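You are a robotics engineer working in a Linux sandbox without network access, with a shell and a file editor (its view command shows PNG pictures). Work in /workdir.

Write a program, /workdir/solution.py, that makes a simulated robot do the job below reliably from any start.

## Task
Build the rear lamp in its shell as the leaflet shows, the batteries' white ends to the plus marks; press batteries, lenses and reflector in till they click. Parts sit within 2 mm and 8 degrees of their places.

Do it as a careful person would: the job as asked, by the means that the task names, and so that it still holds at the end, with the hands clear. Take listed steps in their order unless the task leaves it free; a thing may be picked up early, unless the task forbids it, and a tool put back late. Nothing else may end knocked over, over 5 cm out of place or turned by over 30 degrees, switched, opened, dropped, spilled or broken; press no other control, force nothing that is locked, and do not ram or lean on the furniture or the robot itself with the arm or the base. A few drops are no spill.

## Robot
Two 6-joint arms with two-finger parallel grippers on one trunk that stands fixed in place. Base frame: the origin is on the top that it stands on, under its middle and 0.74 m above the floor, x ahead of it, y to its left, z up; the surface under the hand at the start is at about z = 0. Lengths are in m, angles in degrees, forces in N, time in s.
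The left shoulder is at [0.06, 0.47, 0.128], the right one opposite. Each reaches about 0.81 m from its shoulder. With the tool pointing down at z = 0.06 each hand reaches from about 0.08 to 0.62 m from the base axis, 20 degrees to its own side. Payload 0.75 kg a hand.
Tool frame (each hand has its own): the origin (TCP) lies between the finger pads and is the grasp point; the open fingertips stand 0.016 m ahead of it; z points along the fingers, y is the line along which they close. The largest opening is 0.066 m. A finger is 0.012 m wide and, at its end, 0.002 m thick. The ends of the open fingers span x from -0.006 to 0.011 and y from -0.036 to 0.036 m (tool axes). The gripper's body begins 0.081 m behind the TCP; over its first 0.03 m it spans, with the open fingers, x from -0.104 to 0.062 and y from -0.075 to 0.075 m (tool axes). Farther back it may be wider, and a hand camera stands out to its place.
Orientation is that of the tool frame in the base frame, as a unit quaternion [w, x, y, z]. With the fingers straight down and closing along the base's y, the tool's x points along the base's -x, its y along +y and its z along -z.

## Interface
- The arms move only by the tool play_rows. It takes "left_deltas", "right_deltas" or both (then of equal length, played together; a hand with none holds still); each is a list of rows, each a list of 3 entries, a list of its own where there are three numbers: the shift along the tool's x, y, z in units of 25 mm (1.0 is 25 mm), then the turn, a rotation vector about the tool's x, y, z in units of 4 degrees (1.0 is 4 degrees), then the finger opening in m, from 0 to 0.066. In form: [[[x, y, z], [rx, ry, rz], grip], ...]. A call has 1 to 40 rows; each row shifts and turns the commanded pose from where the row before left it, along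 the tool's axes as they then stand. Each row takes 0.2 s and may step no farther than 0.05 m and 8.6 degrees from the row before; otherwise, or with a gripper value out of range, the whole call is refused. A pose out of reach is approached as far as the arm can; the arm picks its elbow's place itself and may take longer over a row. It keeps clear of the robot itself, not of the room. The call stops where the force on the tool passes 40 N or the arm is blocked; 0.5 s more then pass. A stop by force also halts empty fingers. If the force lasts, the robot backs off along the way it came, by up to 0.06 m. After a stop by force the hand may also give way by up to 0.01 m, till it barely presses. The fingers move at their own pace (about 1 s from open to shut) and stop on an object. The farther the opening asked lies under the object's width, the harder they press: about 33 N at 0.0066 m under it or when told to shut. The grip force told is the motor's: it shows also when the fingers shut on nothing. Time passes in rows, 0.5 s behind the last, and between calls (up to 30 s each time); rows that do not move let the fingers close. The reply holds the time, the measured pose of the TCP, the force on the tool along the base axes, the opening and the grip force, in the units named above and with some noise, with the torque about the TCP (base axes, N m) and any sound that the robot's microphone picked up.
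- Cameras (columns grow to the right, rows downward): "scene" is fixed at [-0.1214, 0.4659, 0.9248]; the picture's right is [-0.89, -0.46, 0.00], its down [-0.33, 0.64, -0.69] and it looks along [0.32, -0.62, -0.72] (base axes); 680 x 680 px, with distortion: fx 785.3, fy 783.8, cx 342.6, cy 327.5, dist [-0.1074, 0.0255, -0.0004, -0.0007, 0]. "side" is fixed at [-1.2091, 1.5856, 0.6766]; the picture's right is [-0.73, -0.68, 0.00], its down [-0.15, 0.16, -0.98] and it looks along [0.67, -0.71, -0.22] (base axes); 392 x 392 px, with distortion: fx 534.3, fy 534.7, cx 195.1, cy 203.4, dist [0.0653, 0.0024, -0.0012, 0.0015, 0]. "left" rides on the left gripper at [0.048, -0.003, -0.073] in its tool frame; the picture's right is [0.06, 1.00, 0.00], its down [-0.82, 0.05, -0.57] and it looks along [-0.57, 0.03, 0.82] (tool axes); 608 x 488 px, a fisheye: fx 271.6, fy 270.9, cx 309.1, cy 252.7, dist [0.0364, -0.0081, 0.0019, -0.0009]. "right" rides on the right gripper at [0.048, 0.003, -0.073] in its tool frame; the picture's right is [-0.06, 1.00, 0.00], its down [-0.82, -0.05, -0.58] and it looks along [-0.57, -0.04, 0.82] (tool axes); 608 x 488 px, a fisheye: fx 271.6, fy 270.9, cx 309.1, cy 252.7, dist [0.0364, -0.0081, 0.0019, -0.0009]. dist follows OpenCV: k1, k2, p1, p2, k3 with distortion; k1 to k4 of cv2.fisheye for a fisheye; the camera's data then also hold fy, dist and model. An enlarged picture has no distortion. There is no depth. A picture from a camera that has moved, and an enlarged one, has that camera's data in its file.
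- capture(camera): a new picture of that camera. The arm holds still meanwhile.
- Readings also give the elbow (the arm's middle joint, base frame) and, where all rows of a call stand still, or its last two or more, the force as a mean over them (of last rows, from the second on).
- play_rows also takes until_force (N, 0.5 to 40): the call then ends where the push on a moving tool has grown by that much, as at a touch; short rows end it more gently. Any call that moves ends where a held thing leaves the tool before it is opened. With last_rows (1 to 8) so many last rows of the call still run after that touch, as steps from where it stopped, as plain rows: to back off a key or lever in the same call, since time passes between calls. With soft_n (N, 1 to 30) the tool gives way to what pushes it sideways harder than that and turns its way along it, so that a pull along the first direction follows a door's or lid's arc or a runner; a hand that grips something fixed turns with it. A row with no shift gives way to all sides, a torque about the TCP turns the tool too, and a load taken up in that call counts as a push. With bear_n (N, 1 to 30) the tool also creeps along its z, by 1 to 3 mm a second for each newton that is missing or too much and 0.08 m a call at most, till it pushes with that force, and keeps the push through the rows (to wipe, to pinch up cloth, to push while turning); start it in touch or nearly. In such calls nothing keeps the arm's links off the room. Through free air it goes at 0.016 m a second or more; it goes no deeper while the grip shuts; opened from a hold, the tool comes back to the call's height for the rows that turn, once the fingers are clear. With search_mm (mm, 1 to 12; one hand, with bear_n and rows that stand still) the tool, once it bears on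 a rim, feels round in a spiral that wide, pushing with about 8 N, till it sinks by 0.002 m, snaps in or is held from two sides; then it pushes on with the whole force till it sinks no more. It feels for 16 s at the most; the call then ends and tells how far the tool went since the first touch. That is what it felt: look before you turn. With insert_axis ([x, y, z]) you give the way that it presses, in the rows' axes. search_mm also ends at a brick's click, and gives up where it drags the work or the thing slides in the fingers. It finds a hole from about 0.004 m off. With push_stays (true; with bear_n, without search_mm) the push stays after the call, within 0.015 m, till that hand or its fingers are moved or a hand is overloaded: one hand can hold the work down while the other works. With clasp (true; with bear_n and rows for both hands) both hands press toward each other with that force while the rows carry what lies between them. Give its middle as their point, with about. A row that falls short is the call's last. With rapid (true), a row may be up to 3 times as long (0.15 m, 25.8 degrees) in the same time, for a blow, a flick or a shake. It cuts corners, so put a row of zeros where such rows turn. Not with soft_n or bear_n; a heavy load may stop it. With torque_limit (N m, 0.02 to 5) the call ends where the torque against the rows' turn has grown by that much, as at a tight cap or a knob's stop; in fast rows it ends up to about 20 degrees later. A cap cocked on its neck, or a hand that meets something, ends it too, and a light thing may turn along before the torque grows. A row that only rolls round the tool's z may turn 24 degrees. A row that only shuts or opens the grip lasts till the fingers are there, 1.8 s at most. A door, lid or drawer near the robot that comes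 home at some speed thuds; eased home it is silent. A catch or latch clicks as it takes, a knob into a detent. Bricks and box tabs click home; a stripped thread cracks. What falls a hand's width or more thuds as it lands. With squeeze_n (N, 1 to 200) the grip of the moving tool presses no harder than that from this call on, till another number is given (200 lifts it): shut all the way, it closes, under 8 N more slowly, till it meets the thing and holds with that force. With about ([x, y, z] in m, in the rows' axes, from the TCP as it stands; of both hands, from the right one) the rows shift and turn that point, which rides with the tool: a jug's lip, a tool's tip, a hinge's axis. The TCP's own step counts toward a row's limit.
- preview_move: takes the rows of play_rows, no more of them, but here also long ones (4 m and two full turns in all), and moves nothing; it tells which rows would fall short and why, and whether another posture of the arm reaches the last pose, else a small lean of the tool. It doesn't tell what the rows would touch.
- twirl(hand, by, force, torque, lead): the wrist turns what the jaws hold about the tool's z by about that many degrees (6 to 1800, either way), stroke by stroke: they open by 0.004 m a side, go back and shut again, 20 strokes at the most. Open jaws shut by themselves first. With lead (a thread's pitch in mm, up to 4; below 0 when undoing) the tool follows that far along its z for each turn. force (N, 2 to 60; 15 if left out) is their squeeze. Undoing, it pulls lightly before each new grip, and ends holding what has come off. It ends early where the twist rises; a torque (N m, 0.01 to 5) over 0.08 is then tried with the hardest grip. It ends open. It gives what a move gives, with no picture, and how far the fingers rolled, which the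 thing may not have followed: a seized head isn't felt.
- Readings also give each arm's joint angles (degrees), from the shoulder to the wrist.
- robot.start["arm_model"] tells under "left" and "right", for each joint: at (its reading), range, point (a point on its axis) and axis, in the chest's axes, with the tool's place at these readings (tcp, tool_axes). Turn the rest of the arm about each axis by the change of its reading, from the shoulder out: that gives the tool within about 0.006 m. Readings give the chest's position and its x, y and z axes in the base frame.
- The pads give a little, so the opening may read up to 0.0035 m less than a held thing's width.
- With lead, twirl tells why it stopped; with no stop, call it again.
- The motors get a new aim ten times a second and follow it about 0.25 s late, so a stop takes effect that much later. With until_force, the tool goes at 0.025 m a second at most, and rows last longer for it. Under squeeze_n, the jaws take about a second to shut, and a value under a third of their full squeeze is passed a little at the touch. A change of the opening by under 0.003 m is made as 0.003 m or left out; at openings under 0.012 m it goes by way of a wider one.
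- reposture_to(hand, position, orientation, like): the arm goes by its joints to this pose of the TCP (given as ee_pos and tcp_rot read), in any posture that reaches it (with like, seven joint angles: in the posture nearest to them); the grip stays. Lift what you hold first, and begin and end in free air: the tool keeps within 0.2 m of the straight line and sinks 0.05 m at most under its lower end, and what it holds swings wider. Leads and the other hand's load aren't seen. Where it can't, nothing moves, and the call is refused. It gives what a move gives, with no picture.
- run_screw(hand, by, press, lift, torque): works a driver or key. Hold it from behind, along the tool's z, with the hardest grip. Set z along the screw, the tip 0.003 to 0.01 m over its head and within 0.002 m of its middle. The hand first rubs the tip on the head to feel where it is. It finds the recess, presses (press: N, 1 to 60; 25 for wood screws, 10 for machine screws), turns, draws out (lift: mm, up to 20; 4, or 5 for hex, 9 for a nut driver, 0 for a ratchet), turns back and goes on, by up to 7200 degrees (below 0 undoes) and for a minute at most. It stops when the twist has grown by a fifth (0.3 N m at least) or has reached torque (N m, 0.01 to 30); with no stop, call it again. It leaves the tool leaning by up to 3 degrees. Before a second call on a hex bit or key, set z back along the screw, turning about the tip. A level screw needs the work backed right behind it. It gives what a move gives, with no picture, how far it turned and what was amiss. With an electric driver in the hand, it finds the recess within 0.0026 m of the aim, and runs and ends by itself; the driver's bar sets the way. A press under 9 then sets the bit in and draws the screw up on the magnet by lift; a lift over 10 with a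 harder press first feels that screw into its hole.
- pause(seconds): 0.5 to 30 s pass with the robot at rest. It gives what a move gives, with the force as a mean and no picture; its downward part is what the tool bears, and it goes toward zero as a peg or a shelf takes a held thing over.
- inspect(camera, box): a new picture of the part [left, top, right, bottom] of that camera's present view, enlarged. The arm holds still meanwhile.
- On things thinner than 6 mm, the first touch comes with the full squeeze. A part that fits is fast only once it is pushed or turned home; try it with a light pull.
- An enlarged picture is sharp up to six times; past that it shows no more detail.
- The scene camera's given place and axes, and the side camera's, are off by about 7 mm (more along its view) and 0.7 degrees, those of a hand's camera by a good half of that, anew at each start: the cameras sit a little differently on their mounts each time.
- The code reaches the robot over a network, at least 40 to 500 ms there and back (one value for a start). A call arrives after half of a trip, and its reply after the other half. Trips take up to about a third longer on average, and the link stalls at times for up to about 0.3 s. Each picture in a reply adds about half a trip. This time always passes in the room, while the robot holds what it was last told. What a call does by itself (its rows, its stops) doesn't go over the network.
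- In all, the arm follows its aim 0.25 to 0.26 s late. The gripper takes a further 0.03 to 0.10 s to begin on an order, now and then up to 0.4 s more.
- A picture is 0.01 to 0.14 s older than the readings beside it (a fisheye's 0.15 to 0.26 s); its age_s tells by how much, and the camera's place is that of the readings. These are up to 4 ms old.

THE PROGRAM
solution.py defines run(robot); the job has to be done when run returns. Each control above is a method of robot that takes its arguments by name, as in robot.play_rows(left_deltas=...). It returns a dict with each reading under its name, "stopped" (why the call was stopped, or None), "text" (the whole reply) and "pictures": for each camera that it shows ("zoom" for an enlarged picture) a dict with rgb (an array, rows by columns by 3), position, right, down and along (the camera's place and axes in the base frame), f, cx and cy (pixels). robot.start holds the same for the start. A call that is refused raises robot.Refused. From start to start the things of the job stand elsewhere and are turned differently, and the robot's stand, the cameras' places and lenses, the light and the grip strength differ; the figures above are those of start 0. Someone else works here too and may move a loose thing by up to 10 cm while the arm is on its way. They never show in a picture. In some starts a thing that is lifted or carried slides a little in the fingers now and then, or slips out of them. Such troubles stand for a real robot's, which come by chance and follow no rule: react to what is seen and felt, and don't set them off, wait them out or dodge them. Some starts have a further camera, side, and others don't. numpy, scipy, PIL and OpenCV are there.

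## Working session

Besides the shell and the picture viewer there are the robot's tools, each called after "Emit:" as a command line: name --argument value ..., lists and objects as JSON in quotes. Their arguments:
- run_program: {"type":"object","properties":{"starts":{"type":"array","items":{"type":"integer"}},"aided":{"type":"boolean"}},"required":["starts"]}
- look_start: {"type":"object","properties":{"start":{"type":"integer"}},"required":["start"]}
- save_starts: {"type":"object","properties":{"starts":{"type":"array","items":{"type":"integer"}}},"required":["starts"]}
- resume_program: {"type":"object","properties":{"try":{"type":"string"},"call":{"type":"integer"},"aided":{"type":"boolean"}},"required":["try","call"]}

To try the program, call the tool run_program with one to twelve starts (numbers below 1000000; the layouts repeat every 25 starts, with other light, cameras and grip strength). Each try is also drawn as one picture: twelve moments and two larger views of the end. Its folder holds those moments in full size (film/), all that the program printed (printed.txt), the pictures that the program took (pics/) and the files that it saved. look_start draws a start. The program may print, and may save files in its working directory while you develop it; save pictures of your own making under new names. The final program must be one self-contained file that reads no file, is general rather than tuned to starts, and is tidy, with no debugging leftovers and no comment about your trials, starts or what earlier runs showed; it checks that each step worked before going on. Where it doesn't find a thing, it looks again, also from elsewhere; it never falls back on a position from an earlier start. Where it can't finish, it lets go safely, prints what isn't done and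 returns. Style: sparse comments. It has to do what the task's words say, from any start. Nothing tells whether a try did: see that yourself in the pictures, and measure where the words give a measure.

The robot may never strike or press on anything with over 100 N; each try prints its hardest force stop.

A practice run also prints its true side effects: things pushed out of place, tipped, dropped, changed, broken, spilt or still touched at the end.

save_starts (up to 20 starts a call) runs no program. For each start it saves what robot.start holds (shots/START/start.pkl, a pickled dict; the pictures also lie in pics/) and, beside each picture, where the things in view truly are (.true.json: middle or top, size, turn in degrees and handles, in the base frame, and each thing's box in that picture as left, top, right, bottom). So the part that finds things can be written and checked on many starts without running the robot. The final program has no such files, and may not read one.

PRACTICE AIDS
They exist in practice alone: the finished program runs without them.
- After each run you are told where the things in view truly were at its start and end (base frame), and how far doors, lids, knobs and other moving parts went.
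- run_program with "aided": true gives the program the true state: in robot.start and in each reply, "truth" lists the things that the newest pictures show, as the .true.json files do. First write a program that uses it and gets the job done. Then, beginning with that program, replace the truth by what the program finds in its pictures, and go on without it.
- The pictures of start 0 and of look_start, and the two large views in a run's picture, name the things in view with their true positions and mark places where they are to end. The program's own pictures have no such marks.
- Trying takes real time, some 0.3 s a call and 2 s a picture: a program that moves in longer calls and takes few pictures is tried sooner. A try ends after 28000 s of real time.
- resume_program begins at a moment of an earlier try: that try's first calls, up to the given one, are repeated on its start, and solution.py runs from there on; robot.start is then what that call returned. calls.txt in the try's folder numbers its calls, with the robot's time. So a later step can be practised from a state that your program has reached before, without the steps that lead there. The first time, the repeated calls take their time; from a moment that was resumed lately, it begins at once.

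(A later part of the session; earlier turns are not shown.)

```bash
cd /workdir; wc -l src/*.py; cat mk.sh; cat src/a_geom.py src/b_fit.py
```

```text
  123 src/a_geom.py
  196 src/b_fit.py
  224 src/c_models.py
   99 src/d_kin.py
  152 src/e_arm.py
  191 src/f_plan.py
  220 src/g_find.py
  465 src/h_job.py
 1670 total
#!/bin/bash
# dev build
cd /workdir; cat src/a_geom.py dbg0.py src/[b-z]*.py dbg1.py "$@" > solution.py; python3 -c "import solution"
"""Builds the rear lamp with the right arm, guided by its hand camera. Lengths are in mm."""
import re
from contextlib import suppress
from dataclasses import dataclass
from itertools import chain, product

import cv2
import numpy as np
from scipy import ndimage
from scipy.optimize import least_squares
from scipy.spatial import ConvexHull
from scipy.spatial.transform import Rotation

X, Y, Z = np.eye(3)
norm = np.linalg.norm

READY = np.array([0.0, -5, 95, 0, 90, 0])
PLAY = np.array([0.12, 0.72, 0.32, 0.14, 0.12, 0.15])
SAG = np.array([0, 0.8, -0.2, -0.4, 0.1, 0])
FINE = np.array([0.04, 0.05, 0.05, 0.08, 0.08, 0.15])

FINGERTIPS = (3.8, 0, 16)
FINGER_TIP = np.array([(5.15, -0.1, 0), (-5.15, -0.1, 0), (-5.15, 1.5, 0), (5.15, 1.5, 0)])
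FINGER_TAPER = np.array([(0.22, 0.075, -1), (-0.36, 0.095, -1), (-0.36, 0.36, -1), (0.21, 0.42, -1)])
CAMERA = np.array([44.0, 0, -88.5])
BULK = np.array([(x, y * side, z) for x, y, z in ((62, 21, -97), (50, 21, -85), (70, 21, -125), (15, 75, -97), (-15, 75, -97),
                                                  (-60, 21, -120), (-108, 21, -127), (-129, 21, -166), (0, 40, -215))
                 for side in (-1, 1)], float)
OUTLINE = np.r_[BULK, [(x, y * side, z) for x, y, z in ((0, 28, 0), (0, 46, -40), (0, 48, -97), (-35, 0, -97), (0, 40, -150)) for side in (-1, 1)]]
TRAVEL, FOLDED = 60.0, 130.0
MIDDLE = np.array([290.0, -210])
SURVEY = MIDDLE + [(0, 0), (0, 190), (-150, 150), (-150, -30), (-40, -190), (140, -200), (140, 0), (130, 190)]
OUTSKIRTS = MIDDLE + [(40, -320), (-190, 60), (-70, 310), (90, 300)]

RIM, FLOOR, POCKET, LED = 10.0, 2.3, 13.75, 22.0
CORNERS = ((1, 1), (-1, 1), (-1, -1), (1, -1))
PITCHES = np.arange(-180, 180, 5)


# ---------------------------------------------------------------- poses

def unit(v):
    return v / (norm(v, axis=-1, keepdims=True) + 1e-12)


def ramp(value, low, high):
    return np.clip((value - low) / (high - low), 0, 1)


def turn(axis, degrees):
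    return Rotation.from_rotvec(np.radians(degrees) * np.asarray(axis, float)).as_matrix()


def rotvec(R):
    return np.degrees(Rotation.from_matrix(R).as_rotvec())


def rigid(R):
    return Rotation.from_matrix(R).as_matrix()


def pose(p=(0, 0, 0), R=np.eye(3)):
    T = np.eye(4)
    T[:3, :3], T[:3, 3] = R, p
    return T


def inv(T):
    return pose(-T[:3, :3].T @ T[:3, 3], T[:3, :3].T)


def carry(T, points):
    points = np.asarray(points, float)
    if T.ndim > 2:
        return points @ T[..., :3, :3].swapaxes(-1, -2) + T[..., None, :3, 3]
    return points @ T[:3, :3].T + T[:3, 3]


def twist(d):
    return pose(d[:3], turn(d[3:], 1))


def untwist(T):
    return np.r_[T[:3, 3], rotvec(T[:3, :3])]


def apart(A, B):
    """The shift and the turn, in the outer frame's axes, that take B to A."""
    return np.concatenate([A[..., :3, 3] - B[..., :3, 3], rotvec(A[..., :3, :3] @ B[..., :3, :3].swapaxes(-1, -2))], -1)


def shifted(T, d):
    return pose(d) @ T


def camera_pose(picture):
    return pose(1000 * np.array(picture['position']), rigid(np.array([picture[k] for k in ('right', 'down', 'along')]).T))


def around(point, radius):
    return point + radius * np.array([(x, y, z) for x, y in CORNERS for z in (-0.5, 0.5)])


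def hand_down(yaw, pitch=0.0):
    """Fingers down; a positive pitch lowers the hand camera, a negative one the bracket opposite."""
    return turn(Z, yaw) @ np.diag([-1.0, 1, -1]) @ turn(Y, -pitch)


def heading(v):
    return np.degrees(np.arctan2(v[1], v[0]))


def angle(a, b):
    return np.degrees(np.arccos(np.clip(unit(a) @ unit(b), -1, 1)))


def swing(a, b):
    """The least rotation that takes direction a to direction b."""
    return turn(unit(np.cross(a, b)), angle(a, b))


def wrap(degrees):
    return (degrees + 180) % 360 - 180


# ---------------------------------------------------------------- edge models and their fit to a picture

class Shape:
    """Edges to look for in a picture, and convex solids that hide edges."""

    def __init__(self, step):
        self.step, self.parts, self.rods, self.domes, self.solids = step, [], [], [], []

    def line(self, a, b, weight=1.0):
        a, b = np.array(a, float), np.array(b, float)
        n = max(1, round(norm(b - a) / self.step))
        self.parts.append(np.c_[a + np.outer((np.arange(n) + 0.5) / n, b - a), np.tile(unit(b - a), (n, 1)), [weight] * n])

    def loop(self, corners, weight=1.0):
        for a, b in zip(corners, np.roll(corners, -1, 0)):
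            self.line(a, b, weight)

    def rect(self, x0, x1, y0, y1, z, weight=1.0):
        self.loop([(x0, y0, z), (x1, y0, z), (x1, y1, z), (x0, y1, z)], weight)

    def circle(self, centre, r, weight=1.0, start=0, span=360):
        n = max(round(span / 30), round(np.radians(span) * r / self.step))
        t = np.radians(start + span * (np.arange(n) + 0.5) / n)
        out = np.c_[np.cos(t), np.sin(t), 0 * t]
        self.parts.append(np.c_[centre + r * out, np.cross(Z, out), [weight] * n])

    def hull(self, corners):
        planes = np.unique(ConvexHull(corners).equations.round(6), axis=0)
        self.solids.append(planes)

    def block(self, x0, x1, y0, y1, z0, z1):
        (x0, x1), (y0, y1) = sorted((x0, x1)), sorted((y0, y1))
        self.solids.append(np.c_[np.r_[np.eye(3), -np.eye(3)], [-x1, -y1, -z1, x0, y0, z0]])

    def box(self, x0, x1, y0, y1, z0, z1, top=1.0, sides=1.0, foot=1.0):
        self.block(x0, x1, y0, y1, z0, z1)
        self.rect(x0, x1, y0, y1, z1, top)
        self.rect(x0, x1, y0, y1, z0, foot)
        for x in (x0, x1):
            for y in (y0, y1):
                self.line((x, y, z0), (x, y, z1), sides)

    def cylinder(self, x, y, r, z0, z1, weight=1.0):
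        self.rods.append((np.array([x, y, z0]), np.array([x, y, z1]), r, weight))
        t = np.radians(np.arange(0, 360, 18))
        k = r * np.cos(np.radians(9))
        side = np.c_[np.cos(t), np.sin(t), 0 * t, -k - x * np.cos(t) - y * np.sin(t)]
        self.solids.append(np.r_[side, [(0, 0, 1, -z1), (0, 0, -1, z0)]])

    def edges(self, eye):
        """Rows of point, tangent and weight, with the outlines of round bodies as seen from eye."""
        rims = Shape(self.step)
        for a, b, r, weight in self.rods:
            side = np.cross(unit(b - a), eye - a)
            sine = r / max(norm(side), r)
            for k in (-1, 1):
                out = r * (k * np.sqrt(1 - sine ** 2) * unit(side) + sine * np.cross(unit(side), unit(b - a)))
                rims.line(a + out, b + out, weight)
        for centre, r in self.domes:
            R = swing(Z, eye - centre)
            rims.circle((0, 0, 0), r)
            rows = rims.parts[-1]
            rows[:, :3], rows[:, 3:6] = centre + rows[:, :3] @ R.T, rows[:, 3:6] @ R.T
            rows[:, 6] = rows[:, 2] > centre[2]
        rows = np.concatenate(self.parts + rims.parts)
        return rows[rows[:, 6] != 0]

    def hides(self, points, eye, grow=-0.04):
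        hidden = np.zeros(len(points), bool)
        for planes in self.solids:
            here = points @ planes[:, :3].T + planes[:, 3] - grow
            rate = (planes[:, :3] @ eye + planes[:, 3] - grow) - here
            cross = -here / np.where(abs(rate) < 1e-9, 1e-9, rate)
            enter = np.where(rate < 0, cross, 0).max(1)
            leave = np.where(rate >= 0, cross, 1).min(1)
            hidden |= np.maximum(enter, 0) < np.minimum(leave, 1)
        return hidden


class View:
    """An enlarged picture. camera is the pose that it was taken from, as well as that is known."""

    def __init__(self, picture, camera=None):
        self.rgb, self.f = picture['rgb'], float(picture['f'])
        self.centre = np.array([picture['cx'], picture['cy']], float)
        self.camera = camera
        if self.f > 1000:
            size = round(len(self.rgb) * 850 / self.f)
            scale = size / len(self.rgb)
            self.rgb = cv2.resize(self.rgb, (size, size), interpolation=cv2.INTER_AREA)
            self.f, self.centre = self.f * scale, (self.centre + 0.5) * scale - 0.5
        level = np.log(self.rgb.astype(np.float32) + 25)
        level = cv2.GaussianBlur(level, (0, 0), 1.0)
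        self.slopes = [cv2.Sobel(level, cv2.CV_32F, *d, scale=1 / 8) for d in ((1, 0), (0, 1))]

    def pixels(self, points):
        return self.centre + self.f * points[..., :2] / np.maximum(points[..., 2:], 1e-3)

    def inside(self, uv, margin=3):
        return np.all((uv > margin) & (uv < np.array(self.rgb.shape[1::-1]) - 1 - margin), axis=-1)

    def across(self, uv, normal, reach):
        """Edge strength along each normal, from -reach to reach pixels."""
        steps = np.arange(-reach, reach + 1)
        along = normal[:, ::-1] * [1, -1]
        gx = gy = 0
        for side in (-1.5, 0, 1.5):
            at = ((uv + side * along)[:, None] + steps[:, None] * normal[:, None]).astype(np.float32)
            gx, gy = (total + cv2.remap(s, at[..., 0], at[..., 1], cv2.INTER_LINEAR) / 3
                      for total, s in zip((gx, gy), self.slopes))
        nx, ny = normal.T[..., None, None]
        return norm(gx * nx + gy * ny, axis=2), norm(gx * ny - gy * nx, axis=2)


def visible_edges(shape, T, view, covers):
    """The edges of a shape at T (camera frame) that are in the picture, and how each moves across with T."""
    eye = inv(T)[:3, 3]
    rows = shape.edges(eye)
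    points = carry(T, rows[:, :3])
    keep = (points[:, 2] > 5) & view.inside(view.pixels(points))
    rows, points = rows[keep], points[keep]
    keep = ~shape.hides(rows[:, :3], eye)
    for cover, where, grow in covers:
        back = inv(where)
        keep &= ~cover.hides(carry(back, points), back[:3, 3], grow)
    rows, points = rows[keep], points[keep]
    uv = view.pixels(points)
    tangent = view.pixels(points + 0.1 * rows[:, 3:6] @ T[:3, :3].T) - uv
    normal = unit(tangent)[:, ::-1] * [1, -1]
    weight = rows[:, 6] * np.minimum(1, norm(tangent, axis=1) * points[:, 2] / (0.1 * view.f))
    pull = np.c_[normal * view.f, -(normal * (uv - view.centre)).sum(1)] / points[:, 2:] @ T[:3, :3]
    return uv, normal, weight, np.c_[pull, np.radians(np.cross(rows[:, :3], pull))]


def edge_peaks(view, uv, normal, reach):
    """The place and the merit of the edges that cross each normal."""
    g, askew = view.across(uv, normal, reach + 1)
    before, mid, after = g[:, :-2], g[:, 1:-1], g[:, 2:]
    clean = np.maximum(mid - 0.7 * askew[:, 1:-1] - 0.004, 0)
    merit = np.where((mid > before) & (mid >= after), clean / (clean + 0.025), 0)
    place = np.arange(-reach, reach + 1) + np.clip(0.5 * (before - after) / np.minimum(before - 2 * mid + after, -1e-9), -1, 1)
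    best = np.argsort(-merit, axis=1)[:, :max(3, reach // 3)]
    return np.take_along_axis(place, best, 1), np.take_along_axis(merit, best, 1)


def anneal(place, merit, weight, J, d, centre, widths):
    """Draws the pose steps d (one a row, in units of doubt) onto the edge peaks; centre is the guess."""
    for width in widths:
        gap = place - (d @ J.T)[..., None]
        like = merit * np.exp(-0.5 * (gap / width) ** 2)
        share = like / (like.sum(2, keepdims=True) + 0.15)
        w = share.sum(2) * weight / width ** 2
        H = (w[:, None] * J.T) @ J + 4 * np.eye(6)
        push = ((share * gap).sum(2) * weight / width ** 2) @ J + 4 * (centre - d)
        d = d + np.linalg.solve(H, push[..., None])[..., 0]
    gap = place - (d @ J.T)[..., None]
    return d, (merit * np.exp(-0.5 * (gap / widths[-1]) ** 2)).max(2) @ weight


def doubt(spread, frame=np.eye(4)):
    """How far off a guess may be (mm, degrees) along and about the axes of a frame, given in the shape's own."""
    R, p = frame[:3, :3], frame[:3, 3]
    return np.block([[R, np.radians(np.cross(p, R.T).T)], [0 * R, R]]) * spread


def fit(shape, view, guess, doubts, covers=(), tries=1500):
    """The pose of a shape near the guess, and the share of its edges that the picture bears out."""
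    T, rng, gone = inv(view.camera) @ guess, np.random.default_rng(0), np.zeros(6)
    covers = [(cover, inv(view.camera) @ where, grow) for cover, where, grow in covers]
    for stage in range(3):
        uv, normal, weight, J = visible_edges(shape, T, view, covers)
        if len(uv) < 12:
            return guess, 0.0
        J = J @ doubts
        if stage == 0:
            reach = int(np.clip(2.5 * np.percentile(norm(J, axis=1), 75), 6, 70))
            place, merit = edge_peaks(view, uv, normal, reach)
            blur = max(1.5, reach / 14)
            table = (merit[..., None] * np.exp(-0.5 * ((np.arange(-reach - 1, reach + 2) - place[..., None]) / blur) ** 2)).max(1)
            table[:, [0, -1]] = 0
            d = rng.normal(size=(tries, 6)) * rng.uniform(0.2, 1.2, (tries, 1))
            for spread in (0.3, 0.12, 0):
                at = np.clip(np.rint(d @ J.T).astype(int) + reach + 1, 0, 2 * reach + 2)
                d = d[np.argsort(-(table[np.arange(len(J)), at] @ weight))[:30]]
                if spread:
                    d = np.r_[d, np.repeat(d, tries // 60, 0) + rng.normal(size=(30 * (tries // 60), 6)) * spread]
            d, widths = d[::3], np.geomspace(1.3 * blur, 1.2, 7)
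        else:
            place, merit = edge_peaks(view, uv, normal, 6)
            d, widths = np.zeros((1, 6)), (1.6, 1.2, 1.0, 0.9, 0.9)
        d, score = anneal(place, merit, weight, J, d, -gone, widths)
        best = np.argmax(score - ((d + gone) ** 2).sum(1))
        T, gone = T @ twist(doubts @ d[best]), gone + d[best]
    return view.camera @ T, score[best] / weight.sum()
```

```bash
cd /workdir; cat src/c_models.py src/g_find.py
```

```text
# ---------------------------------------------------------------- the shell, the fingers and the parts

def shell_shape(fixture):
    """The shell, and with that weight the fixture that it has some play in. The origin is on the mat under its middle."""
    s = Shape(2.5)
    for i in (-1, 1):
        s.line((i * 29, -64, RIM), (i * 29, 64, RIM))
        s.line((-25, i * 68, RIM), (25, i * 68, RIM))
        s.line((i * 29, -45, 0), (i * 29, 45, 0))
        s.line((-12, i * 68, 0), (12, i * 68, 0))
        s.rect(i * 1.6, i * 25.9, -55, 55, RIM)
        s.rect(i * 1.6, i * 25.9, -55, 55, FLOOR, 0.3)
        s.rect(-19.8, 19.8, i * 58.2, i * 65, RIM)
        s.block(i * 25.9, i * 29, -66, 66, 0, RIM)
        s.block(-27, 27, i * 65, i * 68, 0, RIM)
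        s.block(-29, 29, i * 55, i * 58.2, 0, RIM)
        for j in (-1, 1):
            s.circle((i * 25, j * 64, RIM), 4, 1, heading((i, j)) - 45, 90)
            corners = np.array([(29, 45, 0), (41, 45, 0), (41, 80, 0), (12, 80, 0), (12, 68.5, 0)]) * (i, j, 1)
            for a, b in zip(corners, corners[1:]):
                s.line(a + 6 * Z, b + 6 * Z, fixture)
                s.line(a, b, fixture / 2)
            for a in corners:
                s.line(a, a + 6 * Z, fixture / 2)
            s.block(i * 29, i * 41, j * 45, j * 80, 0, 6)
            s.block(i * 12, i * 41, j * 68.5, j * 80, 0, 6)
    for y, half in ((-48.7, 1.5), (0, 1.8), (48.7, 1.5)):
        s.box(-POCKET - 4.1, -POCKET + 4.1, y - half, y + half, FLOOR, 14, 1, 0, 0)
    s.block(-1.6, 1.6, -55, 55, 0, RIM)
    s.block(-29, 29, -66, 66, 0, FLOOR)
    for y in (-38, 44):
        s.circle((POCKET, y, 6), 3.3, 0.5)
    return s


def finger_corners(opening, back):
    """Both fingers' cross sections that far behind their tips, in the grip's frame."""
    corners = FINGER_TIP + FINGER_TAPER * back + (0, opening / 2, 0)
    return np.array([corners, corners * (1, -1, 1)])


def finger_edges(opening):
    s = Shape(1.5)
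    for k in (-1, 1):
        a, b, back, outer, front = (np.array([(5.15, -0.09, 0), (-5.15, -0.2, -0.47), (-19.4, 3.83, -40),
                                              (5.25, 3.32, -3.54), (12.76, 19.45, -40)]) + (0, opening / 2, 0)) * (1, k, 1)
        for ends in ((a, b), (b, back), (outer, front)):
            s.line(*ends)
    return s


def finger_solids(opening):
    s = Shape(1)
    for tip, root in zip(finger_corners(opening, 0), finger_corners(opening, 70)):
        s.hull(np.r_[tip, root])
    return s


def board_shape():
    s = Shape(1.5)
    s.box(-49, 49, -8.5, 8.5, 0, 1.6, 1, 0, 0.5)
    s.box(-5.9, 5.9, -5.9, 5.9, 1.6, 8.5, 2, 1, 1)
    s.box(34, 39, -5, 5, 1.6, 2.7, 1.5, 0, 0.3)
    s.box(-47.5, -41.9, -5, 5, 1.6, 3.4, 1.5, 0, 0.5)
    s.cylinder(0, 0, 2.25, 8.5, 11.6)
    for z in (8.5, 11.6):
        s.circle((0, 0, z), 2.25, 0.7)
    for x in (-LED, LED):
        s.cylinder(x, 0, 2.47, 1.6, 6.35)
        s.circle((x, 0, 1.6), 2.47)
        s.domes.append((np.array([x, 0, 6.35]), 2.47))
    for x in (-38, 44):
        s.circle((x, 0, 1.6), 1.86, 1.5)
    return s


def cup_shape():
    s = Shape(0.8)
    s.rods.append((0 * Z, 10 * Z, 7.8, 0.5))
    for z, r, weight in ((10, 7.8, 1), (10, 6.94, 1), (0, 7.8, 0.35), (2.2, 2.75, 1.8), (0, 2.75, 0.3)):
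        s.circle((0, 0, z), r, weight)
    wall = np.array([(2.9, 0, 0), (7.8, 0, 0), (7.8, 0, 10), (7.25, 0, 10), (2.9, 0, 2.2)])
    for a in range(0, 360, 30):
        s.hull(np.r_[wall @ turn(Z, a), wall @ turn(Z, a + 31)])
    return s


def button_shape():
    s = Shape(0.8)
    s.cylinder(0, 0, 5.8, 0, 10.5)
    for z, r in ((0, 2.4), (0, 5.8), (10.5, 5.8), (12, 4.6)):
        s.circle((0, 0, z), r)
    return s


def battery_shape():
    """z points to the white end."""
    s = Shape(1.0)
    s.cylinder(0, 0, 5.15, -22.1, 20.9)
    for z in (-22.1, 11.1, 20.9):
        s.circle((0, 0, z), 5.15, 2)
    return s


def prism(step, levels, ends=1.0):
    """A chamfered box; each level gives half its length and width, its height and its weight."""
    s = Shape(step)
    rings = np.array([[(i * x, j * y, z) for i, j in CORNERS] for x, y, z, _ in levels])
    for ring, level in zip(rings, levels):
        for k in range(4):
            s.line(ring[k - 1], ring[k], level[3] * (1 if k % 2 else ends))
    s.hull(rings.reshape(-1, 3))
    return s, rings


def lens_shape():
    s, _ = prism(2, ((54.6, 11.8, 0, 0.5), (54.3, 11.57, 20.6, 1), (52.9, 10.15, 22, 0.3)), 2)
    s.circle((0, 0, 22), 6.5, 2)
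    return s


def reflector_shape():
    return prism(2, ((54.5, 11.75, 0, 0.5), (54.15, 11.45, 20.4, 1), (52.5, 9.85, 22, 0.4)), 2)[0]


def side_lens_shape():
    """The narrower chamfer is the lead-in at the foot."""
    s, rings = prism(1.2, ((18.73, 2.27, -11, 1), (19.65, 3.2, -9.8, 1), (19.65, 3.2, 9.53, 1), (18.45, 1.98, 11, 1)))
    for a, b in zip(rings[:-1].reshape(-1, 3), rings[1:].reshape(-1, 3)):
        s.line(a, b)
    return s


class Grasp:
    """A way to hold a part of that width there: the fingers close along an aim's y, and their tips go that deep past it.
    The hand may pitch freely, and take any of the spins about the part's z."""

    def __init__(self, width, spins, aims, depth, costs=0):
        self.width, self.spins, self.depth = width, np.array(spins), depth
        holds = np.array([aim @ pose(R=hand_down(0, pitch)) @ pose(depth * Z) for aim in aims for pitch in PITCHES])
        self.holds = np.array([pose(R=turn(Z, spin)) @ holds for spin in spins])
        self.costs = np.repeat(costs + np.zeros(len(aims)), len(PITCHES))


@dataclass(eq=False)
class Kind:
    """A kind of part: its looks, how it lies, how it is held and how it goes in."""
    name: str
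    shape: Shape
    size: tuple           # half its length and width, its lowest and highest z
    colour: str           # None for a mirror
    patch: tuple          # half sizes of its coloured patch from above
    fold: int             # the turn about z after which it is the same
    rests: tuple          # directions that may point up as it lies, the usual one first
    grasps: tuple         # the first is for fitting it, others only for taking it to a better place
    lean: float           # how far the hand may lean when it puts the part in
    entry: float          # how far above its seat it begins to engage
    hover: float = 21     # how far above its seat it is clear of all the other parts
    release: float = 0    # how far above its seat it is let go; below zero the fingers push it home
    press: tuple = None   # for a part that clicks: finger opening and turn to press on its top
    gap: float = 4.5      # how far the fingers can open in the shell

    def __post_init__(self):
        x, y, low, high = self.size
        self.low, self.high = np.array([-x, -y, low]), np.array([x, y, high])
        self.middle, self.round, self.long = (self.low + self.high) / 2, self.fold < 90, x > 40
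        self.corners = np.array(list(product(*zip(self.low, self.high))))
        self.level = 0.8 * np.ptp(self.corners @ self.rests[0])

    def bottom(self, T):
        if self.round:
            return carry(T, [self.low[2] * Z, self.high[2] * Z])[:, 2].min() - self.high[0] * norm(T[:2, 2])
        return carry(T, self.corners)[:, 2].min()


def at(*heights):
    return [pose(height * Z) for height in heights]


ANY = range(0, 360, 15)
END_ON = [pose(R=turn(X, 90)), pose(R=turn(X, -90))]
OFF_CENTRE = Grasp(23.6, (0, 180), [pose((x, 0, 16)) for x in (-20, 20, -40, 40)], 5, (0.7, 0.7, 1.2, 1.2))

BOARD = Kind('circuit board', board_shape(), (49, 8.5, 0, 9), 'green', (49, 8), 360, (Z,),
             (Grasp(11.8, (0, 90, 180, 270), at(6), 2),), lean=20, entry=7)
CUP = Kind('mirror cup', cup_shape(), (7.8, 7.8, 0, 10), None, (7, 7), 15, (Z, X, -Z),
           (Grasp(15.6, ANY, at(6.8), 3),), lean=50, entry=7.5)
BUTTON = Kind('button', button_shape(), (5.8, 5.8, 0, 12), 'yellow', (5, 5), 15, (Z, X, -Z),
              (Grasp(11.6, ANY, at(7.5), 3),), lean=50, entry=4.5)
BATTERY = Kind('battery', battery_shape(), (5.2, 5.2, -22, 22), 'green', (16, 5), 15, (X,),
               (Grasp(10.3, ANY, at(0, -8, 8), 2.5, (0, 1.3, 1.3)), Grasp(44.3, ANY, END_ON, 2.5, 1)),
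               lean=20, entry=8, release=-2, press=(16, 0))
LENS = Kind('lamp lens', lens_shape(), (54.5, 11.8, 0, 22), 'red', (54, 12), 180, (Z,),
            (Grasp(23.6, (0, 180), at(17), 5), OFF_CENTRE), lean=20, entry=8, hover=31, release=-2, press=(50, 0))
REFLECTOR = Kind('reflector', reflector_shape(), (54.5, 11.8, 0, 22), 'red', (54, 12), 180, (Z,),
                 (Grasp(23.6, (0, 180), at(18.5), 3), OFF_CENTRE), lean=20, entry=9, hover=31, release=3, press=(50, 0), gap=2.4)
SIDE = Kind('side lens', side_lens_shape(), (19.6, 3.2, -11, 11), 'orange', (19, 11), 180, (Y, Z, -Z),
            (Grasp(39.3, (90, 270), at(4.3), 2.5), Grasp(22, (0, 180), END_ON, 2.5, 0.7)),
            lean=50, entry=8.5, hover=31, release=1.5, press=(14, 90))
KINDS = LENS, REFLECTOR, BOARD, SIDE, BATTERY, BUTTON, CUP
SHELL, FIXTURE = shell_shape(0), shell_shape(1)
STANDS = ([(-19.5, y, 15, 2, 6) for y in (119, 131, 169, 181)] + [(-107.5, y, 12, 3, 8) for y in (101, 156.3)]
          + [(x, y, 10, 2.5, 8) for x in (-68, -112) for y in (-129.5, -159.5)])

BOARD_SEAT = pose((POCKET, 0, 7.6), turn(Z, 90))
ON_BOARD = [(CUP, pose((-LED, 0, 1.6))), (CUP, pose((LED, 0, 1.6))), (BUTTON, pose((0, 0, 8.5)))]


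@dataclass(eq=False)
class Step:
    kind: Kind
    seat: np.ndarray      # in the shell's frame
    placed: bool = False  # a part has been left there
    sure: bool = False    # and has been seen or heard to sit right
    tries: int = 10


def leaflet():
    return [Step(BOARD, BOARD_SEAT), *(Step(kind, BOARD_SEAT @ seat) for kind, seat in ON_BOARD),
            *(Step(BATTERY, pose((-POCKET, side * 24.5, 11.5), turn(X, 90))) for side in (-1, 1)),
            Step(LENS, pose((POCKET, 0, 2.7), turn(Z, 90))), Step(REFLECTOR, pose((-POCKET, 0, 2.7), turn(Z, 90))),
            *(Step(SIDE, pose((0, side * 61.6, 13.6))) for side in (-1, 1))]


# ---------------------------------------------------------------- finding things in a picture

class Sheet:
    """A view as it would look from straight above, true at one height, with a pixel for each mm."""

    def __init__(self, view, height, white=np.ones(3), half=180):
        eye = view.camera[:3, 3]
        along = view.camera[:3, :3] @ unit(np.r_[np.array(view.rgb.shape[1::-1]) / 2 - view.centre, view.f])
        self.corner = (eye + along * (height - eye[2]) / min(along[2], -0.3))[:2] - half
        self.height, self.view = height, view
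        self.points = np.dstack([*(np.mgrid[:2 * half, :2 * half] + self.corner[:, None, None]), np.full((2 * half,) * 2, height)])
        self.uv = view.pixels(carry(inv(view.camera), self.points)).astype(np.float32)
        self.seen = view.inside(self.uv, 1)
        shrink = max(view.f / norm(eye - self.points[half, half]) * 0.35, 0.5)
        self.rgb = cv2.remap(cv2.GaussianBlur(view.rgb, (0, 0), shrink), self.uv, None, cv2.INTER_LINEAR, borderMode=cv2.BORDER_REPLICATE) / white
        self.level = np.log(self.rgb + 10).astype(np.float32)

    def blank(self, corners):
        """Leaves out what a body with these corners covers."""
        mask = np.zeros(self.view.rgb.shape[:2], np.uint8)
        uv = self.view.pixels(carry(inv(self.view.camera), corners))
        cv2.fillConvexPoly(mask, cv2.convexHull(np.clip(uv, -5000, 5000).astype(np.int32)), 1)
        self.seen &= cv2.remap(mask, self.uv, None, cv2.INTER_NEAREST) == 0

    def match(self, layers, size, yaws):
        """The best response to a turned stencil, and its turn. layers: pairs of a map and its weights over u, v."""
        x, y = np.mgrid[-size:size + 1, -size:size + 1]
        responses = []
        for yaw in np.radians(yaws):
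            u, v = x * np.cos(yaw) + y * np.sin(yaw), y * np.cos(yaw) - x * np.sin(yaw)
            responses.append(sum(cv2.filter2D((layer * self.seen).astype(np.float32), -1, weights(u, v).astype(np.float32),
                                              borderType=cv2.BORDER_CONSTANT) for layer, weights in layers))
        return np.max(responses, 0), np.array(yaws)[np.argmax(responses, 0)]

    def peaks(self, response, yaw, least, spacing, count):
        """The strength, place and turn of the best responses."""
        found = np.argwhere((response == ndimage.maximum_filter(response, 2 * spacing + 1)) & (response > least) & self.seen)
        found = sorted(map(tuple, found), key=lambda at: -response[at])[:count]
        return [(response[at], self.points[at], yaw[at]) for at in found]


def mean_over(mask):
    return mask / mask.sum()


def spot_shell(view):
    """Where a dark box stands between four blue corners, or None."""
    sheet = Sheet(view, 10)
    r, g, b = np.moveaxis(sheet.level, 2, 0)
    blue, dark = ramp(b - r, 0.2, 0.4), ramp(np.percentile(g[sheet.seen], 80) - g, 0.5, 0.9) * ramp(r - b, 0.4, 0.25)

    def corners(u, v):
        return mean_over((abs(u) < 41) & (abs(v) < 80) & (abs(u) > 12) & (abs(v) > 45) & ((abs(u) > 29) | (abs(v) > 68)))

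    def box(u, v):
        return mean_over((abs(u) < 27) & (abs(v) < 66))

    response, yaw = sheet.match([(blue, lambda u, v: corners(u, v) - box(u, v)), (dark, lambda u, v: box(u, v) / 2)], 92, range(-90, 90, 4))
    for strength, place, yaw in sheet.peaks(response, yaw, 0.7, 30, 1):
        note('spot', strength, place, yaw)  #D
        return pose(place * (1, 1, 0.4), turn(Z, yaw))


def facing(view, shell):
    """Turns the shell's pose so that the pocket with the contacts and the lettering is at -x."""
    floor = np.array([(x, y, 4) for x in np.arange(-18, -9.0) for y in np.arange(-52, 53.0)])
    contrast = []
    for side in (1, -1):
        uv = view.pixels(carry(inv(view.camera) @ shell, floor * (side, 1, 1))).astype(np.float32)
        contrast.append(cv2.remap(view.rgb, uv[None], None, cv2.INTER_LINEAR).std())
    note('facing', np.array(contrast))  #D
    return shell if contrast[0] > contrast[1] else shell @ pose(R=turn(Z, 180))


def mat_white(view, shell):
    """The colour that the white mat has in this camera."""
    sheet = Sheet(view, shell[2, 3])
    near = sheet.rgb[sheet.seen & (norm(sheet.points - shell[:3, 3], axis=2) < 125)]
    white = np.median(near[near.sum(1) > np.median(near.sum(1))], 0)
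    return white / white.mean()


def colour_map(level, colour):
    r, g, b = np.moveaxis(level, -1, 0)
    if colour == 'green':
        return ramp(g - r, 0.1, 0.35) * ramp(g - b, 0, 0.12)
    if colour == 'red':
        return ramp(r - g, 0.25, 0.6) * ramp(g - b - 0.6 * (r - g), 0.15, -0.1)
    if colour == 'yellow':
        return ramp(g - b, 0.5, 0.85) * ramp(r - g, 0.4, 0.28)
    return ramp(r - g, 0.22, 0.33) * ramp(g - b, 0.2, 0.4) * ramp(r - g, 0.9, 0.7)


def slopes(sheet):
    """Edge strength from 0 to 1, with twice the edge's direction as its phase."""
    gx, gy = (cv2.Sobel(sheet.level.mean(2), cv2.CV_32F, *d, scale=1 / 8) for d in ((1, 0), (0, 1)))
    return (gy + 1j * gx) ** 2 / (gx ** 2 + gy ** 2 + 0.03 ** 2)


def rings(sheet):
    """How much each point looks like the middle of a cup's rim or of the lens's hole."""
    def ring(u, v):
        return mean_over(abs(np.hypot(u, v) - 7.4) < 1.5) * np.exp(2j * np.arctan2(v, u))

    slope = slopes(sheet)
    return sheet.match([(slope.real, lambda u, v: ring(u, v).real), (slope.imag, lambda u, v: ring(u, v).imag)], 10, [0])[0]


def patch_stencil(long, wide):
    def stencil(u, v):
        out = np.maximum(abs(u) - long, abs(v) - wide)
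        return mean_over(out < 0) - mean_over((out > 3) & (out < 8))
    return stencil


def spots(sheet, kind, thorough):
    """The strength, place and turn of what may be a part of this kind."""
    long, wide = kind.patch
    if kind.colour:
        response, yaw = sheet.match([(colour_map(sheet.level, kind.colour), patch_stencil(long, wide))], long + 9,
                                    range(0, 180, 6 if long > wide else 180))
        found = sheet.peaks(response, yaw, 0.3, wide + 4, 4)
    else:
        response, yaw = sheet.match([(abs(slopes(sheet)), patch_stencil(long, wide))], long + 9, [0])
        found = sheet.peaks(np.maximum(rings(sheet), response * thorough), yaw, 0.25, 8, 6)
    return [(strength * fitness(sheet, kind, place), place, yaw) for strength, place, yaw in found]


def fitness(sheet, kind, place):
    """The lens has a hole and the reflector has none; a cup stands on bare ground, unlike a wheel's hub."""
    distance = np.where(sheet.seen, norm(sheet.points - place, axis=2), np.inf)
    if kind.colour == 'red':
        hole = ramp(rings(sheet)[distance < 10].max(), 0.35, 0.6)
        return max(hole if kind is LENS else 1 - hole, 0.2)
    near, far = (sheet.level[abs(distance - r) < 3].mean(1) for r in (14.5, 30))
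    if kind is CUP and len(near) and len(far):
        return max(ramp(np.median(near) - np.median(far), -0.3, -0.14), 0.2)
    return 1.0


def resting(kind, up, place, yaw):
    """A part that lies over that place with this direction up and its length turned by yaw."""
    T = pose(R=turn(Z, yaw) @ (turn(X, 180) if up[2] < 0 else swing(up, Z)))
    T = shifted(T, place - carry(T, kind.middle))
    return shifted(T, Z * (place[2] - kind.bottom(T)))


def lying_doubt(kind, T, shift, tilt, yaw):
    """The doubt about a part that lies on the table; it tilts about its top, which is best seen."""
    top = kind.middle + T[2, :3] * (kind.high - kind.low) / 2
    doubts = doubt((shift, shift, min(shift, 3), tilt, tilt, yaw), pose(top, T[:3, :3].T))
    doubts[5] *= not kind.round
    return doubts


def oddness(kind, T):
    """What it takes to believe that a part lies otherwise than usual."""
    up = T[2, 2]
    return 0.0 if abs(up - kind.rests[0][2]) < 0.5 else 0.14 if up < -0.5 and kind.round else 0.07


def recognise(view, kind, spot, ground, covers, thorough):
    """The different ways that a part may lie at a spot, the best first."""
    eye, (_, place, yaw), found = view.camera[:3, 3], spot, []
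    for k, up in enumerate(kind.rests if thorough else kind.rests[:1]):
        rolled = kind.round and k == 1
        for more in range(0, 360, 30) if rolled else (0,) if kind.fold <= 180 and up[2] else (0, 180):
            T = resting(kind, up, np.r_[place[:2], ground], yaw + more)
            middle = carry(T, kind.middle)
            T = shifted(T, (eye + (place - eye) * (middle[2] - eye[2]) / (place[2] - eye[2]) - middle) + 5.5 * T[:3, 2] * (kind is BATTERY))
            for shift, tilt in ((4, 5), (0.7, 3)) if kind.long else ((2.5, 6), (0.4, 9), (0.3, 2)):
                T, score = fit(kind.shape, view, T, lying_doubt(kind, T, shift, tilt, 4 * shift if rolled else 1 + shift), covers, int(800 * (1 + shift)))
            found.append(Part(kind, T, score - oddness(kind, T)))
    ways = []
    for part in by_merit(found):
        if all(angle(part.T[:3, 2], way.T[:3, 2]) > 40 or kind is BOARD for way in ways):
            ways.append(part)
    return ways


def polish(kind, view, T, covers):
    """Fits a lying part again from many guesses near T, since it may lean on something."""
    best = fit(kind.shape, view, T, lying_doubt(kind, T, 1.5, 2, 2), covers, 3000)
    T, least = best[0], best[1] + 0.03
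    spread = lying_doubt(kind, T, 4, 4, 0) if kind.long else lying_doubt(kind, T, 0.3, 12, 0)
    for d in np.random.default_rng(0).normal(size=(16, 6)):
        guess = T @ twist(spread @ d)
        found = fit(kind.shape, view, guess, lying_doubt(kind, guess, 2 if kind.long else 0.6, 4, 1), covers, 1000)
        if found[1] > least:
            best, least = found, found[1]
    return best


def by_merit(parts):
    return sorted(parts, key=lambda part: -part.merit)


def sift(found):
    """The likeliest few of each kind, each once. What lies within a larger part is likely a piece of that."""
    kept = []
    for kind in KINDS:
        larger, same = [p for p in kept if p.merit > 0.4 and not kind.long], []
        for part in (p for p in found if p.kind is kind):
            part.merit *= 0.3 if any(p.distance(part.middle) < 2 for p in larger) else 1
        for part in by_merit(p for p in found if p.kind is kind and p.merit > 0.08):
            if len(same) < 6 and all(p.distance(part.middle) > 2 for p in same):
                same.append(part)
        kept += same
    return kept


def free_spots(view, shell, white, room):
    """Bare places on the mat with that much room all round, the roomiest first."""
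    sheet = Sheet(view, shell[2, 3], white)
    r, g, b = np.moveaxis(sheet.level, 2, 0)
    bare = sheet.seen & (abs(slopes(sheet)) < 0.5) & (abs(r - b) < 0.2) & (g > np.percentile(g[sheet.seen], 90) - 0.7)
    gap = ndimage.distance_transform_edt(bare)
    return [place for _, place, _ in sheet.peaks(gap, gap, room, 25, 1)]
```

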